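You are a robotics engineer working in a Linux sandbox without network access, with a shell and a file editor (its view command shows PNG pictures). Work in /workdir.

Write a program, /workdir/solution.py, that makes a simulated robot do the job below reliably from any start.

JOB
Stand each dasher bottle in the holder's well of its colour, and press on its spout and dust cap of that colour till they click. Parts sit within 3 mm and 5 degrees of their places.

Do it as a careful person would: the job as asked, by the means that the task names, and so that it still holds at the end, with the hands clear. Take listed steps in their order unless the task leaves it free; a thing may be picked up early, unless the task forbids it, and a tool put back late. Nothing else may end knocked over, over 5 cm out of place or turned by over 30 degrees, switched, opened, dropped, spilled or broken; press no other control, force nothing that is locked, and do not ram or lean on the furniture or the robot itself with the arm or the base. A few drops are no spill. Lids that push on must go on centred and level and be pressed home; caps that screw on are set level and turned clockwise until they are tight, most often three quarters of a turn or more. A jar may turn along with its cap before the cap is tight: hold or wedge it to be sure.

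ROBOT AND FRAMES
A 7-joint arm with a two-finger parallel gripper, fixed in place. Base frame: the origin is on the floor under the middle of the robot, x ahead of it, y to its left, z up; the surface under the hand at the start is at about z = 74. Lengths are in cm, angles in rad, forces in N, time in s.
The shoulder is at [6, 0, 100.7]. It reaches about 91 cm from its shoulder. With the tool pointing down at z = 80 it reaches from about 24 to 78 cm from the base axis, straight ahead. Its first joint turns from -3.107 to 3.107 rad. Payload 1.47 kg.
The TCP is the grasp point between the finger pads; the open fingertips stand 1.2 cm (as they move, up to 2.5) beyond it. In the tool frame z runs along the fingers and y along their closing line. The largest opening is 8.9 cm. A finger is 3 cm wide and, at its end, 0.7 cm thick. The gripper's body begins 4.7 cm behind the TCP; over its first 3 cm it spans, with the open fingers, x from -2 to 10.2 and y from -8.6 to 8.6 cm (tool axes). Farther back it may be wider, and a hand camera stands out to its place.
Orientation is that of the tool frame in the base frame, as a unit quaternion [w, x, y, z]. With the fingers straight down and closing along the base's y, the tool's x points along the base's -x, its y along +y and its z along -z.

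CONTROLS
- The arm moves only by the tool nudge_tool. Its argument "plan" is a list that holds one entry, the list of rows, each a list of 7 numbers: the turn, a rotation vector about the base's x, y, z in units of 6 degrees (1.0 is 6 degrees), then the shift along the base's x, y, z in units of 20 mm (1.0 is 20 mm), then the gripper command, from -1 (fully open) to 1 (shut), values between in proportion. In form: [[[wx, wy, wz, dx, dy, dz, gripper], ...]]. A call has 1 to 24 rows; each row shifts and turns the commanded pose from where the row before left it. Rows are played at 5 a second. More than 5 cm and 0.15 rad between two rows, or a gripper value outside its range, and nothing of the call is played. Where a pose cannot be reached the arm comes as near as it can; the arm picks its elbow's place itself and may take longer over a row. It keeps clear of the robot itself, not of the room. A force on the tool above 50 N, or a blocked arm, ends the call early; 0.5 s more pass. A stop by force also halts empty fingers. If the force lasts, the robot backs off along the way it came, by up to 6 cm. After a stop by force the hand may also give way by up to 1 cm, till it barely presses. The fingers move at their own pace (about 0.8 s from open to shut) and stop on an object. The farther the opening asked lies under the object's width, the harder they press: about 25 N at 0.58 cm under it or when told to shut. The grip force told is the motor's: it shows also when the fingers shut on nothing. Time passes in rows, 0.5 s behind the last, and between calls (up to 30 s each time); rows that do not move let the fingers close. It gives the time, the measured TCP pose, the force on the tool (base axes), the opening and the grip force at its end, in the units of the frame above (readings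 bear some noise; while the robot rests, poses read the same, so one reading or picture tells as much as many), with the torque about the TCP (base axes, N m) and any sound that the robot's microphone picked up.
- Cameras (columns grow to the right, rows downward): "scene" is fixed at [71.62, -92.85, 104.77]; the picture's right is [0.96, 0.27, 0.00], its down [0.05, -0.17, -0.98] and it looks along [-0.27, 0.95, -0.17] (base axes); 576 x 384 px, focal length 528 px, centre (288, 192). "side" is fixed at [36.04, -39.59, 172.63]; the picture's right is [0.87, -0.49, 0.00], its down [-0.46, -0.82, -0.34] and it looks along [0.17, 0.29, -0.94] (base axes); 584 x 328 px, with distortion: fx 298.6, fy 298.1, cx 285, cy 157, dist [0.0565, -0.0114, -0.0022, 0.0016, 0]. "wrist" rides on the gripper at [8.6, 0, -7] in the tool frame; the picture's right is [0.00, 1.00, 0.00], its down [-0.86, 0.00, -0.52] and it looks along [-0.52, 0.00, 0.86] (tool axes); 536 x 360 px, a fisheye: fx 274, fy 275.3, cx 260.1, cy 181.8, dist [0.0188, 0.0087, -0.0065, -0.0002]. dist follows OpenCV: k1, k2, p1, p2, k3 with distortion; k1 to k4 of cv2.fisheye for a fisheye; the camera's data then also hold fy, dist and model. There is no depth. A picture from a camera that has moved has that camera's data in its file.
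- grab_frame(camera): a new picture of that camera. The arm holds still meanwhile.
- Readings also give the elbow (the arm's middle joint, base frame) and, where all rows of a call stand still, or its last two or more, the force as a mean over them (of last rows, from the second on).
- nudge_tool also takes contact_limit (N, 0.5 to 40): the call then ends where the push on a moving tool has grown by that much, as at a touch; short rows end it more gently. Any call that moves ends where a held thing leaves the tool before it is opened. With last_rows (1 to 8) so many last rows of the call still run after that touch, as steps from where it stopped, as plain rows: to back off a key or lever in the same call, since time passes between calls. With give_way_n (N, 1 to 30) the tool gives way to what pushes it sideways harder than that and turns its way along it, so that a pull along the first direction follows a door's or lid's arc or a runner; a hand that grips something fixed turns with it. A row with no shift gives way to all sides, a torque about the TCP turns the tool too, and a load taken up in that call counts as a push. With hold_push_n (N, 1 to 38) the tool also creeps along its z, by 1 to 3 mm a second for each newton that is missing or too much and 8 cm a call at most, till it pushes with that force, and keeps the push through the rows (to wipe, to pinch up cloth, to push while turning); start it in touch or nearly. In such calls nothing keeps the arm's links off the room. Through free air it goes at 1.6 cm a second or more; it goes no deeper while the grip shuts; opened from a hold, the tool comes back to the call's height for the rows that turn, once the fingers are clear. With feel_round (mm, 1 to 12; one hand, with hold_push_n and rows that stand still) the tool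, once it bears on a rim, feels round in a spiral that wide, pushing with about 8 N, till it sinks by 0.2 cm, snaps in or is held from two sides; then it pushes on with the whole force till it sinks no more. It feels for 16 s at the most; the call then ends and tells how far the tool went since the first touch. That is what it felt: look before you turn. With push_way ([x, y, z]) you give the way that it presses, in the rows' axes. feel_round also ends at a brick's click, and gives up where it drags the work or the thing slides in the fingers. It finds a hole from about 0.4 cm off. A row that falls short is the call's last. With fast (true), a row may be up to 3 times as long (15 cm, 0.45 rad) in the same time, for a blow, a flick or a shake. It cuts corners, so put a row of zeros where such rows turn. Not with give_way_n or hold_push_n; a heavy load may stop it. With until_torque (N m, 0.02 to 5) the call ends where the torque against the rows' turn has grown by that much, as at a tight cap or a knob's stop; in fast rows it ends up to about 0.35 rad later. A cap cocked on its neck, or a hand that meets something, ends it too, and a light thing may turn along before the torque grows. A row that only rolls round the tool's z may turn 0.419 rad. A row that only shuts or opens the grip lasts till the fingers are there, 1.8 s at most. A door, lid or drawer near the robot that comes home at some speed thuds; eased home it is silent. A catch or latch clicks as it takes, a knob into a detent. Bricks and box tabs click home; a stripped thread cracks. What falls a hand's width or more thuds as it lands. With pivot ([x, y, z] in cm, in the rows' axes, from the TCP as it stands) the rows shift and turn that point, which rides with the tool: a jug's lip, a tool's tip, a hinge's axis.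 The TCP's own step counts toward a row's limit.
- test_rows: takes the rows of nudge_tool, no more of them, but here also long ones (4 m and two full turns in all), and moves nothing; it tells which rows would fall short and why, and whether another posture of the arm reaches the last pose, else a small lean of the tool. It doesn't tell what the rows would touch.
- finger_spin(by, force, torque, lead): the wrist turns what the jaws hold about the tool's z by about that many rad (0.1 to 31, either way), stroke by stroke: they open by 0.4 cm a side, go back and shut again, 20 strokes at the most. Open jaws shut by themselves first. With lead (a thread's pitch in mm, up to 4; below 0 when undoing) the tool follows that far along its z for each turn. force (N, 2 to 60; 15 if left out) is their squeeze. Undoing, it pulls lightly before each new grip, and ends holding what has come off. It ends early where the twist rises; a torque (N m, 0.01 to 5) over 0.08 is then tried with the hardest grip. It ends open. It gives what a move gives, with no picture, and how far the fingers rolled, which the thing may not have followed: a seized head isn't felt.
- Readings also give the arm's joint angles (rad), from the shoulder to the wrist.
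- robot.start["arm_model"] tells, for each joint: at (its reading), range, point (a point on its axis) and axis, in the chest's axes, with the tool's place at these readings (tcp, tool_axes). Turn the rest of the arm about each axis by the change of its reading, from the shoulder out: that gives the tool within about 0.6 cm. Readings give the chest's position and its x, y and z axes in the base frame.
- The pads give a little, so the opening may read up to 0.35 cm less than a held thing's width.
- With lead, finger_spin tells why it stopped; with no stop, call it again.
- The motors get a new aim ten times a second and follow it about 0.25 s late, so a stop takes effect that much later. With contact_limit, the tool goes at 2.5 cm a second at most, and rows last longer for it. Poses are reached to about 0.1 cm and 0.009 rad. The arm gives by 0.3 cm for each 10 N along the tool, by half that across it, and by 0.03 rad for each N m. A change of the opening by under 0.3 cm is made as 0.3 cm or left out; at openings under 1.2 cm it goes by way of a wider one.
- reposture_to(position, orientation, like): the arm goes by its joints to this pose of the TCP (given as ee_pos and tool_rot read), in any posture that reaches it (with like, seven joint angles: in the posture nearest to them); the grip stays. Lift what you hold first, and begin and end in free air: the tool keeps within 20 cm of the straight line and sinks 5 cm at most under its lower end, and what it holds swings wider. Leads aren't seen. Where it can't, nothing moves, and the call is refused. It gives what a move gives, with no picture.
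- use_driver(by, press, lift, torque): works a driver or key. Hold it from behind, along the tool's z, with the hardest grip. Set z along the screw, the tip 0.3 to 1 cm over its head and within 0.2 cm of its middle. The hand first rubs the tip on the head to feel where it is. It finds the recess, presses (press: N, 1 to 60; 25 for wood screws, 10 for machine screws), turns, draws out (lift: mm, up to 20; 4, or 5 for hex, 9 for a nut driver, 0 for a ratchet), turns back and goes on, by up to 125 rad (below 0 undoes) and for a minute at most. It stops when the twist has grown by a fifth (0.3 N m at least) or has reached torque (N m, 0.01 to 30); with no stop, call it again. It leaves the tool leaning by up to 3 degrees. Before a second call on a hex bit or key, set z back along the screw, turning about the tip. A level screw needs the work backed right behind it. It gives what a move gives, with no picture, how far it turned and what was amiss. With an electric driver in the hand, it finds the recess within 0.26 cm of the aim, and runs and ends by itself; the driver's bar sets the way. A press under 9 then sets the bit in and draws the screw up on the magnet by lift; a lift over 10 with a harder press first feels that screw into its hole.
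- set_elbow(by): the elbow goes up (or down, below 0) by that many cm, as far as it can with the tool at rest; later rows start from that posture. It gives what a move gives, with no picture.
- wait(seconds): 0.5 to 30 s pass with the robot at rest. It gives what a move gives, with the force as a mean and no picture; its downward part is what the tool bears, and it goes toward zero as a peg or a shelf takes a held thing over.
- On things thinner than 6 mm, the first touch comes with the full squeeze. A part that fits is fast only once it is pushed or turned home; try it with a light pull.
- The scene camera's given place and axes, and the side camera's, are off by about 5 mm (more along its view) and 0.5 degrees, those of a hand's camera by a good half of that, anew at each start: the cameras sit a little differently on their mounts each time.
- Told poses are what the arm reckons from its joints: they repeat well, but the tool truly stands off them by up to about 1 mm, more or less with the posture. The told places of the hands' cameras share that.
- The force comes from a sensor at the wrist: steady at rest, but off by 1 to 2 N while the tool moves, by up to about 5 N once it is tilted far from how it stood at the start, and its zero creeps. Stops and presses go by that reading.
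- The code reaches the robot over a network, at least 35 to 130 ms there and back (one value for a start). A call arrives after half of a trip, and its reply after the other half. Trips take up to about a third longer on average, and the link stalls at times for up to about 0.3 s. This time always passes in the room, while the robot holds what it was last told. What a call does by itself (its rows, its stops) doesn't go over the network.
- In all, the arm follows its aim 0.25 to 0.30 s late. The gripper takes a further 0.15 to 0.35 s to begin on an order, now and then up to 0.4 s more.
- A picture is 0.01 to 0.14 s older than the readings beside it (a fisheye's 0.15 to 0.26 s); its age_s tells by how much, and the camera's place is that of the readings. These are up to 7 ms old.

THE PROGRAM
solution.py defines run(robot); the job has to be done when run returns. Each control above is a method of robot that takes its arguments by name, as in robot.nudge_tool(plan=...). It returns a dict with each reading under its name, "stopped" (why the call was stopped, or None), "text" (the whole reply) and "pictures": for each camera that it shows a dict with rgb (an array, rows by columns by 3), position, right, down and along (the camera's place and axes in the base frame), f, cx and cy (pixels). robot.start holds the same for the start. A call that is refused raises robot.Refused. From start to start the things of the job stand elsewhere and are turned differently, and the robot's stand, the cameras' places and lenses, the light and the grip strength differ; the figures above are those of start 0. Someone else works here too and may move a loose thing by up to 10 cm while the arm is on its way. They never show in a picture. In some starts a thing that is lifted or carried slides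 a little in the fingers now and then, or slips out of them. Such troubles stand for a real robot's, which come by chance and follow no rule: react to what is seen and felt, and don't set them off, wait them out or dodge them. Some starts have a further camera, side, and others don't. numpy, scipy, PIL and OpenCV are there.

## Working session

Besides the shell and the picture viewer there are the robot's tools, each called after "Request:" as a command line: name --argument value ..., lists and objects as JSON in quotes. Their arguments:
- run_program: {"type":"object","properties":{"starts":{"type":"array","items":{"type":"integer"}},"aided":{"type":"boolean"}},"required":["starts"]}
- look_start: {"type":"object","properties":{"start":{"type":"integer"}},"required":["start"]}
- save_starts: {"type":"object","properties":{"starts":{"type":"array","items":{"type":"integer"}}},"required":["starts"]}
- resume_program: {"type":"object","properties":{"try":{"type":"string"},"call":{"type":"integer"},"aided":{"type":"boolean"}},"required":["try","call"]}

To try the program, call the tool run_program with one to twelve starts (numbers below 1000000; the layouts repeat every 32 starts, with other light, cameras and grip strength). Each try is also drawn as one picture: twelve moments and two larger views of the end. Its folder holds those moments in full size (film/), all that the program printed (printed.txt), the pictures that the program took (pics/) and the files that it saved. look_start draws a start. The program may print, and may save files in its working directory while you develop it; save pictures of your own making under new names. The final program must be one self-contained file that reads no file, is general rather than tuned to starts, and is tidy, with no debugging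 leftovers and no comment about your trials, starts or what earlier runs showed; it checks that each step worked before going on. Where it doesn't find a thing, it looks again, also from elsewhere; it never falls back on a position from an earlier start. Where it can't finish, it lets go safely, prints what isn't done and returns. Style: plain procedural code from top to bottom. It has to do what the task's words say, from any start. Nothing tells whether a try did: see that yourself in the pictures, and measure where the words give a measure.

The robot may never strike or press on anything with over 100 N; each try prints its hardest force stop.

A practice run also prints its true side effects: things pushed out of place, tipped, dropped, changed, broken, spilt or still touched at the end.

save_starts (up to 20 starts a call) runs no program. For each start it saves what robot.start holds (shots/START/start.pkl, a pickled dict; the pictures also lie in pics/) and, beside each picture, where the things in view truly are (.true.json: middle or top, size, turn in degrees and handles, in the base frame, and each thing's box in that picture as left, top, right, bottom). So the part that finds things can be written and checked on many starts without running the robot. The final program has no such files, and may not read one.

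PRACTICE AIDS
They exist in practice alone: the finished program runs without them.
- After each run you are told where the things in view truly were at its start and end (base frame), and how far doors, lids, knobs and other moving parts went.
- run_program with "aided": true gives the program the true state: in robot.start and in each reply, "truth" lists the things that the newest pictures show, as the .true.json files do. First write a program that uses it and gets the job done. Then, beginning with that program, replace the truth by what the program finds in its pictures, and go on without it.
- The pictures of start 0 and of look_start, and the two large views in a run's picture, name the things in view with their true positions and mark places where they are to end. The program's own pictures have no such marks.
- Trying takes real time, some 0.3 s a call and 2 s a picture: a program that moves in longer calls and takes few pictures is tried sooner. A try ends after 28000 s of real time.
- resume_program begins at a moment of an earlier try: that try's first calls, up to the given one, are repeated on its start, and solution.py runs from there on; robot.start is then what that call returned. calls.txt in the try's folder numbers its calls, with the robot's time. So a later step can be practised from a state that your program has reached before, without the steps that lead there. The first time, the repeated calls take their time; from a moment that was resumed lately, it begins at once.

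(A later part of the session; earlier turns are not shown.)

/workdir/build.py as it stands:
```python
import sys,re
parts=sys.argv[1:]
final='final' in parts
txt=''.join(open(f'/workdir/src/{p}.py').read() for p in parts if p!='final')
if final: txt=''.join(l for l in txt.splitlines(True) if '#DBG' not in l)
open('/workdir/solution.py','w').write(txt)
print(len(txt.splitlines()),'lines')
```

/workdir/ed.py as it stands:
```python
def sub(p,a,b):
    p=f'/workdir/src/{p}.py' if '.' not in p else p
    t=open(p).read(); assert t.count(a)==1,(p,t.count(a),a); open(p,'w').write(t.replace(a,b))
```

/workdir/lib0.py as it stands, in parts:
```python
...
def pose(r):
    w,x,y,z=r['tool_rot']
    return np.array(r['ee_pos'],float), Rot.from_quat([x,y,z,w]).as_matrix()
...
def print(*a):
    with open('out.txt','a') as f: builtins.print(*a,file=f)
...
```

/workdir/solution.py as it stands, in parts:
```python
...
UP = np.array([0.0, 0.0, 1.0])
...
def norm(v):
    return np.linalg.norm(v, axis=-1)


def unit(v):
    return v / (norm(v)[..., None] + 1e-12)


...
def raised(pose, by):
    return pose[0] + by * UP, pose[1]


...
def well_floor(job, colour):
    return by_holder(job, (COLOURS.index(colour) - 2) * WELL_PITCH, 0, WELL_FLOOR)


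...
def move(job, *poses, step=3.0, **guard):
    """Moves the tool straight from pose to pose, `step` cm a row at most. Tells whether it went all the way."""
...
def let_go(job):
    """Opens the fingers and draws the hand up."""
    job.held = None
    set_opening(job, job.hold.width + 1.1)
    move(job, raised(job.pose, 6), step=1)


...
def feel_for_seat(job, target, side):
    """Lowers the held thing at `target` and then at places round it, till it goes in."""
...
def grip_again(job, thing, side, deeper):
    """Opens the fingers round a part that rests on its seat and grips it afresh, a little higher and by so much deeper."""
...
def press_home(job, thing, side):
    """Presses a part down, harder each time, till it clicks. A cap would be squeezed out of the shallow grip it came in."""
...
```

```bash
cd /workdir; cat src/p4.py
```

```text
# ---------------------------------------------------------------- finding the things

def outline(kind, base, axis, pic):
    """Points of a thing's silhouette, their outward normals in the picture, and what each is made of."""
    first = unit(np.cross(axis, base - pic.position + 1e-6))
    across = np.stack([first, np.cross(first, axis)])
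    parts, hulls = [], []
    for h0, h1, r0, r1, stuff in SECTIONS[kind]:
        slope, eye = (r1 - r0) / (h1 - h0), pic.position - base - h0 * axis
        angles = np.linspace(0, 2 * np.pi, int(16 + 12 * r0), endpoint=False)
        spokes = np.stack([np.cos(angles), np.sin(angles)], 1) @ across
        grazing = r0 + slope * (eye @ axis)
        ends = [base + h0 * axis + r0 * spokes, base + h1 * axis + r1 * spokes]
        rims = [(spokes @ eye > grazing) != (eye @ axis < 0), (spokes @ eye > grazing) != (eye @ axis > h1 - h0)]
        points = [end[rim] for end, rim in zip(ends, rims)]
        tangents = [(spokes @ across[::-1].T * [1, -1] @ across)[rim] for rim in rims]
        if abs(grazing) < norm(across @ eye):
            t = np.linspace(0.1, 0.9, int(2 + 3 * (h1 - h0)))[:, None]
            for angle in bearing(across @ eye) + np.array([1, -1]) * np.arccos(grazing / norm(across @ eye)):
                spoke = np.array([np.cos(angle), np.sin(angle)]) @ across
                points.append(base + (h0 + t * (h1 - h0)) * axis + (r0 + t * (r1 - r0)) * spoke)
                tangents.append(0 * t + axis + slope * spoke)
        points, tangents = np.concatenate(points), np.concatenate(tangents)
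        pixels = project(pic, points)
        normals = unit(project(pic, points + 0.01 * tangents) - pixels)[:, ::-1] * [1, -1]
        normals *= np.sign(((pixels - project(pic, base + (h0 + h1) / 2 * axis)) * normals).sum(1))[:, None]
        parts.append((points, normals, np.full(len(points), stuff), pixels + 0.7 * normals))
        hulls.append(cv2.convexHull(np.float32(project(pic, np.concatenate(ends))))[:, 0] if stuff <= GLASS else None)
    shown = []
    for i, (points, normals, stuff, beside) in enumerate(parts):
        keep = np.ones(len(points), bool)
        for hull in (h for j, h in enumerate(hulls) if j != i and h is not None):
            side, to = np.roll(hull, -1, 0) - hull, beside[:, None] - hull
            keep &= (side[:, 0] * to[..., 1] < side[:, 1] * to[..., 0]).any(1)
        shown.append((points[keep], normals[keep], stuff[keep]))
    return [np.concatenate(column) for column in zip(*shown)]


def box_corners(box):
    return box.centre + (np.indices((2, 2, 2)).reshape(3, 8).T * 2 - 1) * box.half @ box.frame.T


def unhidden(job, pic, thing, spot=None):
    """The mask of a picture without what would be taken for the thing or, if it is at `spot`, stand before it."""
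    mask = pic.free.copy()
    rim = well_floor(job, thing.colour) + 2.6 * UP + 2.8 * rot_z(np.arange(25) * np.pi / 12)[:, :, 0]
    for a, b in zip(rim, rim[1:]) if spot is None or thing.kind != "bottle" else ():
        paint(mask, pic, np.stack([c + s * (c - rim[1:].mean(0)) for c in (a, b) for s in (-0.12, 0.12)]), 0, 3)
    for other in located(job, but=thing):
        if spot is None:
            before = other.kind == "bottle"
        else:
            before = norm((middle(other) - pic.position)[:2]) < norm((spot - pic.position)[:2])
        if before or other.colour == thing.colour:
            for section in thing_points(other.kind, other.base, other.axis).reshape(-1, 24, 3):
                paint(mask, pic, section, 0, 5)
    for box in job.fittings.values() if spot is not None else ():
        here, nearer = box_distance(box, np.stack([spot, spot + 0.1 * unit((pic.position - spot) * [1, 1, 0])]))
        if nearer < here - 0.01 and 0.3 < here < 6:
            paint(mask, pic, box_corners(box), 0, 3)
    return mask


def fit(thing, base, axis, views, spread, frame=np.eye(3), reaches=(5, 3, 2, 1.5)):
    """Fits a thing's outline to the edges in the views (pictures with their masks).

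    `spread` tells how far it may shift along and turn about the axes of `frame`. The result has the place,
    the share of the outline that lies on an edge (match) and the share that is in view (shown).
    """
    arm, firmness = MIDDLE[thing.kind], np.append(spread, [0.1, 0.1] / np.sqrt(len(views))) ** -2.0
    names = thing.colour, (thing.colour + " glass" if thing.kind == "bottle" else "dark")
    centre, first_axis, change = base + arm * axis, axis, np.zeros(8)
    for reach in np.repeat(reaches, 2):
        rows = []
        for pic, mask in views:
            points, normals, stuff = outline(thing.kind, base, axis, pic)
            pixels = project(pic, points)
            by_colour, by_shade = (edge_offsets(pic.maps[name], pixels, normals, reach) for name in names)
            coloured = stuff == PLASTIC
            offset, size = np.where(coloured, by_colour, by_shade)
            ways = np.concatenate([frame.T[:, None] + 0 * points, np.cross(frame.T[:, None], points - base - arm * axis)])
            slopes = ((project(pic, points + 0.01 * ways) - pixels) * normals).sum(2) * 100
            rows.append([*slopes, coloured, ~coloured, offset, ramp(size, 0.08, 0.4), np.where(stuff == STEEL, 0.25, 1),
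                         np.hypot(0.85, 0.05 * pic.focal[0] / norm(points - pic.position)), sample(mask, pixels[None])[0] > 0.99])
        *slopes, offsets, sharp, worth, slack, seen = np.concatenate(rows, 1)
        slopes, step, change[6:] = np.transpose(slopes), np.zeros(8), 0
        for _ in range(4):
            w = sharp * worth * seen / (1 + ((offsets - slopes @ step) / (0.4 * reach)) ** 2) ** 2
            step = np.linalg.solve(slopes.T @ (slopes * w[:, None]) + np.diag(firmness), slopes.T @ (w * offsets) - change * firmness)
        change = change + step
        axis = rot_about(frame @ change[3:6]) @ first_axis
        base = centre + frame @ change[:3] - arm * axis
    match = (sharp * worth * seen) @ np.exp(-0.5 * ((offsets - slopes @ step) / slack) ** 2) / (worth @ seen + 10)
    return SimpleNamespace(kind=thing.kind, base=base, axis=axis, match=match, shown=worth @ seen / worth.sum())


def under(job, part):
    return next(t for t in job.things if t.colour == part.colour and t.kind == GOES_ON[part.kind])


def seat(job, thing):
    """Where a thing's base belongs, or None while what it goes on is not in its place."""
    if thing.kind == "bottle":
        return well_floor(job, thing.colour)
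    below = under(job, thing)
    return below.base + SEAT_HEIGHT[thing.kind] * UP if below.home else None


def lying(kind, spot, heading):
    """Base and axis of a thing that lies with its middle over `spot`."""
    axis = (rot_z(heading) @ rot_y(LYING_DIP[kind]))[:, 0]
    return spot + LYING_HEIGHT[kind] * UP - MIDDLE[kind] * axis, axis


def rest_places(job, kind, spot):
    """Ways in which a thing may rest with its middle over `spot`: pairs of base and axis."""
    ground = sunk = TABLE
    for name, box in job.fittings.items():
        if name != "board" and box_distance(box, np.append(spot[:2], box.centre[2])) < -0.5:
            ground, sunk = box.centre[2] + box.half[2], TABLE + WELL_FLOOR
    places = [(np.append(spot[:2], z), UP) for z in {ground, sunk}]
    if kind == "dust cap":
        places.append((np.append(spot[:2], ground + LENGTH[kind]), -UP))
    if kind == "bottle" and ground > TABLE:
        leans = (rot_z(np.arange(6) * np.pi / 3) @ rot_y(0.2))[:, :, 2]
        places += [(np.append(spot[:2], sunk + 4) - MIDDLE[kind] * axis, axis) for axis in leans]
    return places + [lying(kind, np.append(spot[:2], ground), heading) for heading in np.arange(12) * np.pi / 6]


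def stands(thing):
    return abs(thing.axis[2]) > 0.8


def toppled(thing):
    return thing.kind == "bottle" and not stands(thing)


def slide_spread(axis):
    """The spread of a thing that may slide and turn on its support."""
    return [1, 1, 0.01, 0.001, 0.001, 0.001 if abs(axis[2]) > 0.99 else 0.5]


def colour_spots(job, thing, pics, layers, size):
    """Places at which the pictures agree on seeing the thing's colour, at any of the groups of heights in `layers`."""
    views = [(pic, unhidden(job, pic, thing)) for pic in pics]
    grid = plan_grid(by_holder(job, 8, 4, 0), rot_z(job.place[3]), (40, 34), 0.3)
    maps = [np.mean([plan_view(views, thing.colour, grid + height * UP) for height in layer], 0) for layer in layers]
    strength = np.max([cv2.GaussianBlur(m, (0, 0), size) for m in maps], 0) * (box_distance(job.fittings["board"], grid) > 0.5)
    spots = []
    while len(spots) < 4 and strength.max() > 0.2:
        spots.append(grid.reshape(-1, 3)[strength.argmax()])
        strength[norm(grid - spots[-1]) < 1 + 0.8 * size] = 0
    return spots


def best_fit(job, thing, spot, pics):
    """The way of resting over `spot` that suits the pictures best."""
    def merit(f):
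        return f.match - 0.08 * (stands(f) != (thing.kind == "bottle" or over_fitting))

    places = rest_places(job, thing.kind, spot)
    spot = places[-1][0] + MIDDLE[thing.kind] * places[-1][1]
    over_fitting = spot[2] > TABLE + 2.5
    views = [(pic, unhidden(job, pic, thing, spot)) for pic in pics]
    views.sort(key=lambda v: norm(v[0].position - spot) - 50 * sample(v[1], project(v[0], spot[None, None]))[0, 0])
    fits = sorted((fit(thing, base, axis, views[:2], slide_spread(axis), reaches=(4, 2)) for base, axis in places), key=merit)
    level = max((fit(thing, f.base, f.axis, views, slide_spread(f.axis), reaches=(3, 2, 1.5)) for f in fits[-4:]), key=merit)
    if len(pics) > 1 and distance(job, thing_points(thing.kind, level.base, level.axis), located(job, but=thing)).min() < 0.3:
        propped = fit(thing, level.base, level.axis, views, [1, 1, 0.5, 0.2, 0.2, 0.3])
        if propped.match > level.match + 0.12 and middle(propped)[2] > middle(level)[2] - 0.2:
            return propped
    return level


def find_things(job, pics):
    """Finds all things that are not in their places yet: the bottles first, as they hide the rest."""
    loose = [t for t in job.things if not t.home]
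    for thing in loose:
        thing.base = None
    for thing in (t for t in loose if t.kind == "bottle"):
        fits = [best_fit(job, thing, spot, pics) for layer in ((1, 3, 5, 7), (2.2,))
                for spot in colour_spots(job, thing, pics, [layer], 4)[:2]]
        best = max(fits, key=lambda f: f.match + 0.15 * stands(f), default=None)
        if best and best.match > LEAST_MATCH["bottle"]:
            thing.base, thing.axis, thing.match = best.base, best.axis, best.match
    for colour in COLOURS:
        parts = [t for t in loose if t.colour == colour and t.kind != "bottle"]
        spots = colour_spots(job, parts[0], pics, [(1.1,), (2.4,), (3.6,), (4.8,)], 1.6) if parts else []
        choices = [[None] + [f for f in (best_fit(job, part, spot, pics) for spot in spots) if f.match > LEAST_MATCH[part.kind]]
                   for part in parts]
        apart = [pair for pair in product(*choices) if len(pair) < 2 or None in pair or norm(middle(pair[0]) - middle(pair[1])) > 1.4]
        for part, best in zip(parts, max(apart, key=lambda pair: sum(f.match - 0.3 for f in pair if f))):
            if best:
                part.base, part.axis, part.match = best.base, best.axis, best.match


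def check_tops(job, pics):
    """Looks for the uppermost part on each well. One that is gone counts as loose; those that lean are listed with their places."""
    job.leaning = []
    for top in {t.colour: t for t in job.things if t.home and t.kind != "bottle"}.values():
        grid = plan_grid(top.base + TOP_HEIGHT[top.kind] * UP, np.eye(3), (5.5, 5.5), 0.15)
        strength = cv2.GaussianBlur(plan_view([(pic, pic.free) for pic in pics], top.colour, grid), (0, 0), 2.5)
        spot = grid[strength >= 0.9 * strength.max()].mean(0)
        dbg('TOP', top.colour, top.kind, strength.max(), 'off', norm((spot - top.base)[:2]), 'err', norm(spot[:2] - DEV.truth[tname(top)]['centre'][:2]) if tname(top) in DEV.truth else '', level=int(strength.max() > 0.5 and norm((spot - top.base)[:2]) < 0.9))  #DBG
        top.home = strength.max() > 0.3
        if top.home and norm((spot - top.base)[:2]) > TOP_PLAY[top.kind]:
            job.leaning.append((top, spot))


def refit(job, thing, pic, reaches=(5, 3, 2, 1.5)):
    """Fits a thing to one picture, from where it is thought to be. A lying cap is tried both ways round."""
    views = [(pic, unhidden(job, pic, thing, middle(thing)))]
    places = [(thing.base, thing.axis)]
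    if thing.kind == "dust cap" and not stands(thing):
        other = thing.axis * [-1, -1, 1]
        places.append((middle(thing) - MIDDLE[thing.kind] * other, other))
    fits = [fit(thing, base, axis, views, slide_spread(axis), reaches=reaches) for base, axis in places]
    return fits[-1] if fits[-1].match > fits[0].match + 0.03 else fits[0]
```

```bash
cd /workdir; cp -r src src_v4; cat > /tmp/e1.py <<'EOF'
import sys; sys.path.insert(0,'/workdir')
from ed import sub
sub('p6', '''        if not job.clicked and (deeper or not job.held):
            grip_again(job, thing, side, deeper)
            deeper = 0
        if job.clicked or not job.held:
            break
        move(job, raised(job.pose, -1.5), step=0.1, contact_limit=force)
    return job.clicked
''', '''        if deeper or not job.held:
            grip_again(job, thing, side, deeper)
            deeper = 0
        if not job.held:
            break
        move(job, raised(job.pose, -1.5), step=0.1, contact_limit=force)
        if job.clicked:
            break
    return job.clicked
''')
sub('p6', '''            entered = feel_for_seat(job, target, side)
            thing.home = entered if thing.kind == "bottle" else (entered or not job.held) and press_home(job, thing, side)
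            if thing.home:
                off = (job.pose[0] + job.pose[1] @ job.hold.base - well_floor(job, thing.colour)) * [1, 1, 0]
                thing.base, thing.axis = np.append(well_floor(job, thing.colour)[:2], target[2]) + min(norm(off), 0.2) * unit(off), UP
                let_go(job)
''', '''            thing.home = feel_for_seat(job, target, side)
            if thing.kind != "bottle" and (thing.home or not job.held):
                thing.home = press_home(job, thing, side)
            if thing.home:
                centre = np.append(well_floor(job, thing.colour)[:2], target[2])
                off = (job.pose[0] + job.pose[1] @ job.hold.base - centre) * [1, 1, 0]
                thing.base, thing.axis = centre + min(norm(off), 0.2) * unit(off), UP
                let_go(job)
''')
EOF
python3 /tmp/e1.py; python3 build.py p1 p2 p3 p4 p5 p6 final; awk 'length>125{print FNR": "length}' solution.py | tr '\n' ' '; python3 -m pyflakes solution.py 2>&1 | head; python3 - <<'EOF'
import ast,re,collections
src=open('/workdir/solution.py').read(); t=ast.parse(src)
names=collections.Counter(n.id for n in ast.walk(t) if isinstance(n,ast.Name) and isinstance(n.ctx,ast.Load))
for n in t.body:
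    if isinstance(n,ast.FunctionDef) and not names[n.name]: print('unused fn',n.name)
    if isinstance(n,ast.Assign):
        for x in ast.walk(n.targets[0]):
            if isinstance(x,ast.Name) and not names[x.id]: print('unused const',x.id)
for f in ast.walk(t):
    if isinstance(f,ast.FunctionDef):
        loads={n.id for n in ast.walk(f) if isinstance(n,ast.Name) and isinstance(n.ctx,ast.Load)}
        for n in ast.walk(f):
            if isinstance(n,ast.Name) and isinstance(n.ctx,ast.Store) and n.id not in loads and n.id!='_': print('unused local',f.name,n.id)
            if isinstance(n,ast.arg) and n.arg not in loads: print('unused arg',f.name,n.arg)
al=collections.Counter(n.attr for n in ast.walk(t) if isinstance(n,ast.Attribute) and isinstance(n.ctx,ast.Load))
st={n.attr for n in ast.walk(t) if isinstance(n,ast.Attribute) and isinstance(n.ctx,ast.Store)}|{k.arg for n in ast.walk(t) if isinstance(n,ast.Call) and getattr(n.func,'id','')=='SimpleNamespace' for k in n.keywords}
print('unused attrs',[a for a in st if a and not al[a]])
EOF
grep -n "reaches=" solution.py | cut -c1-170; grep -n "\.match" solution.py | cut -c1-150
```

```text
1294 lines
47: 126 197: 127 310: 126 347: 129 370: 128 418: 133 554: 127 618: 132 707: 130 712: 134 771: 127 789: 126 791: 126 812: 128 814: 134 821: 132 868: 137 930: 127 931: 132 988: 135 1031: 137 1057: 127 1065: 137 1211: 140 1268: 140 
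python3.13: No module named pyflakes
unused fn run
unused attrs ['shown']
687:def fit(thing, base, axis, views, spread, frame=np.eye(3), reaches=(5, 3, 2, 1.5)):
789:    fits = sorted((fit(thing, base, axis, views[:2], slide_spread(axis), reaches=(4, 2)) for base, axis in places), key=merit)
790:    level = max((fit(thing, f.base, f.axis, views, slide_spread(f.axis), reaches=(3, 2, 1.5)) for f in fits[-4:]), key=merit)
832:def refit(job, thing, pic, reaches=(5, 3, 2, 1.5)):
839:    fits = [fit(thing, base, axis, views, slide_spread(axis), reaches=reaches) for base, axis in places]
782:        return f.match - 0.08 * (stands(f) != (thing.kind == "bottle" or over_fitting))
793:        if propped.match > level.match + 0.12 and middle(propped)[2] > middle(level)[2] - 0.2:
806:        best = max(fits, key=lambda f: f.match + 0.15 * stands(f), default=None)
807:        if best and best.match > LEAST_MATCH["bottle"]:
808:            thing.base, thing.axis, thing.match = best.base, best.axis, best.match
812:        choices = [[None] + [f for f in (best_fit(job, part, spot, pics) for spot in spots) if f.match > LEAST_MATCH[part.kind]]
815:        for part, best in zip(parts, max(apart, key=lambda pair: sum(f.match - 0.3 for f in pair if f))):
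817:                part.base, part.axis, part.match = best.base, best.axis, best.match
840:    return fits[-1] if fits[-1].match > fits[0].match + 0.03 else fits[0]
1042:    if seen.match < LEAST_MATCH[thing.kind] + 0.1:
1043:        seen = max(seen, best_fit(job, thing, centre, [pic]), key=lambda f: f.match + 0.12 * (f is seen))
1044:    if seen.match < LEAST_MATCH[thing.kind]:
1054:    if seen.match < 0.8 * LEAST_MATCH[thing.kind] or seen.axis @ thing.axis < 0.9:
```

```bash
cd /workdir; for p in p1 p2 p3 p4 p5 p6; do grep -v '#DBG' src/$p.py >/dev/null; awk -v p=$p 'length>120 && !/#DBG/{print p":"FNR":"$0}' src/$p.py; done
```

```text
p1:42:    "spout": [(0, 1.75, 2.6), (15, 2.1, 2.6), (30, 1.9, 2.6), (50, 2.3, 2.6), (60, 2.4, 2.6), (75, 2.5, 2.6), (90, 2.3, 2.6),
p1:47:# Pinches on a lying thing: the place along it, the width gripped, how far it is turned from lying along the pads, and a cost.
p1:52:    "dust cap": [(0.6, 1.8, 0, 0.8), (3.0, 1.55, 0, 0.8), (1.8, 3.6, 90, 0.8), (1.8, 3.6, 78, 1.2), (1.8, 3.6, 102, 1.2),
p1:79:# Boxes round the gripper's body, its side box, the wrist, the camera and its strut: x, y and z ranges in the tool frame.
p1:121:    """The tool with its camera on the side of `heading`, its fingers pointing `tilt` from straight down to that side."""
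p1:170:        q6 = wrap(np.arctan2(in_forearm[:, 0] * np.cos(q5), in_forearm[:, 2]) - np.arctan2(in_hand[:, 0], in_hand[:, 2]))
p1:173:            found.append(np.stack([np.arctan2(s * m[:, 1, 2], s * m[:, 0, 2]), s * np.arccos(np.clip(m[:, 2, 2], -1, 1)),
p1:197:    profile = [(0, 0), (0.7, 0), (0.7, 1.0), (1.3, 1.3), (1.35, 2.5), (1.4, 3.7), (2.6, 4.8), (3.8, 5.9), (4.8, 7), (4.6, 8.5)]
p2:47:    """Takes the empty hand to a pose in the easiest posture: straight up as far as needed, across by the joints, and down."""
p2:86:    """Poses from `start` to `pose`, or above it, that take hand and load no higher than they must go; None if there are none."""
p2:109:        routes.append((line[:, 2].mean() + 0.1 * norm(detour).max() + 0.4 * edge_risk(job, line).mean(), list(zip(line, rots))))
p3:6:    """How much each pixel has of each of the five colours, and how dark it is, how like wood and how much of an edge."""
p3:37:    return pic.centre + pic.focal * d[..., :2] * (angle * (1 + a2 * (k[0] + a2 * (k[1] + a2 * (k[2] + a2 * k[3])))) / off)[..., None]
p3:58:        paint(pic.free, pic, pic.pose[0] + box_surface(-1.55, 1.55, inner, outer, tip - far, tip - near) @ pic.pose[1].T, 0)
p3:127:# ---------------------------------------------------------------- finding the holder, the block, the board and the table
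p3:135:    rings = {name: np.sqrt(np.clip(cv2.filter2D(plan_view(views, name, grid), -1, kernel), 0, 1)) for name in set(names)}
p3:139:        total = sum(np.roll(rings[name], np.int32(np.round((2 - i) * along)), (1, 0)) for i, name in enumerate(names)) / 5
p3:159:        gaps = [((project(pic, points[ok]) - pixels) * normals).sum(1) for pic, (ok, pixels, normals) in zip(pics, edges)]
p3:170:            offsets, size = edge_offsets(cv2.GaussianBlur(np.float32(pic.rgb.max(2)), (0, 0), 0.6), pixels, normals, reach)
p3:173:        x = least_squares(misses, [*place[[0, 1, 3]], *correction], loss="cauchy", f_scale=0.5, x_scale="jac", args=(edges,)).x
p3:239:    for along, behind, height, turn in ((-13, -11, 40, 0.7), (-13, 8, 42, 0), (2, 0, 38, -1.2), (17, 8, 42, 0), (15, -11, 40, 0.8)):
p4:83:            ways = np.concatenate([frame.T[:, None] + 0 * points, np.cross(frame.T[:, None], points - base - arm * axis)])
p4:86:                         np.hypot(0.85, 0.05 * pic.focal[0] / norm(points - pic.position)), sample(mask, pixels[None])[0] > 0.99])
p4:91:            step = np.linalg.solve(slopes.T @ (slopes * w[:, None]) + np.diag(firmness), slopes.T @ (w * offsets) - change * firmness)
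p4:150:    strength = np.max([cv2.GaussianBlur(m, (0, 0), size) for m in maps], 0) * (box_distance(job.fittings["board"], grid) > 0.5)
p4:168:    fits = sorted((fit(thing, base, axis, views[:2], slide_spread(axis), reaches=(4, 2)) for base, axis in places), key=merit)
p4:169:    level = max((fit(thing, f.base, f.axis, views, slide_spread(f.axis), reaches=(3, 2, 1.5)) for f in fits[-4:]), key=merit)
p4:170:    if len(pics) > 1 and distance(job, thing_points(thing.kind, level.base, level.axis), located(job, but=thing)).min() < 0.3:
p4:191:        choices = [[None] + [f for f in (best_fit(job, part, spot, pics) for spot in spots) if f.match > LEAST_MATCH[part.kind]]
p4:193:        apart = [pair for pair in product(*choices) if len(pair) < 2 or None in pair or norm(middle(pair[0]) - middle(pair[1])) > 1.4]
p4:200:    """Looks for the uppermost part on each well. One that is gone counts as loose; those that lean are listed with their places."""
p5:20:            PINCHES[kind], np.radians([0, 15, -15, 30, -30, 42, -42, 55, -55]), (0, 0.55, -0.55, 1.05, -1.05), (0, 180)):
p5:23:        inside = -0.85 if by_faces else (GRIP_DEPTH[kind] - 1.5 * abs(np.sin(lean)) - across * np.sin(lean)) / np.cos(lean)
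p5:29:        if abs(lean) < 0.6 if by_faces else inside > 0.3 + off * abs(np.sin(lean)) and abs(across) + off < 1.25 and spare - slack < 0.45:
p5:30:            yield SimpleNamespace(base=base, axis=axis, side=-down, width=width + slack, slack=slack, fits=False, tight=True,
p5:50:    """The pose at which a thing held so has that base and axis, with the hand on that side and the fingers off the table."""
p5:69:    """The cost of coming down to a pose and working there, with gaps smaller by `graze`; infinity if that cannot be done."""
p5:85:        if (fitting and not hold.fits) or (hold.tight and stands(thing)) or (thing.axis[2] < 0.8 and hold.axis[2] < -0.8):
p5:92:                cost = effort(job, pose_for(hold, thing.base, thing.axis, side), hold.width + spare, things, graze) + hold.cost
p5:93:                cost += 0.7 * (spare < 1) + sum(1 + (h is hold) for h, s in thing.failed if min(h.axis @ hold.axis, s @ side) > 0.9)
p5:150:            base, axis, side = (job.spots[i], UP, rot_z(heading)[:, 0]) if upright else (*lying(thing.kind, job.spots[i], heading), UP)
p6:27:    return sample(unhidden(job, pic, thing, middle(thing)), pixels).min() > 0.99 and sample(pic.maps[thing.colour], pixels).mean() < 0.15
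p6:55:    thing.base, thing.axis = thing.base + trust * (seen.base - thing.base), unit(thing.axis + trust * (seen.axis - thing.axis))
p6:63:    if travel(job, raised(pose, 10)) and move(job, raised(pose, 6), step=0.5, contact_limit=5) and (thing.home or last_look(job, thing)):
p6:136:    """Opens the fingers round a part that rests on its seat and grips it afresh, a little higher and by so much deeper."""
p6:149:    """Presses a part down, harder each time, till it clicks. A cap would be squeezed out of the shallow grip it came in."""
p6:212:    """The thing to handle next: first those that are in the way, have toppled or would be shut in, then kind by kind, the easiest first."""
p6:214:    first = [t for t in loose if any(fills_well(job, t, c) for c in COLOURS) and not (t.kind == "bottle" and is_due(job, t))]
p6:220:        direct = [(way.cost, i) for i, way in enumerate(plan_fitting(job, t) for t in due) if way and way.cost < DIRECT_COST]
p6:272:    close = [look_from(job, by_holder(job, along, -6, 31), by_holder(job, along / 2, 0, 3), turn) for along, turn in ((-8, 1.2), (8, -1.2))]
p6:299:    left = [f"{t.colour} {t.kind}" for t in things if not t.home] + [f"{t.colour} bottle may lean" for t, _ in job.leaning]
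```

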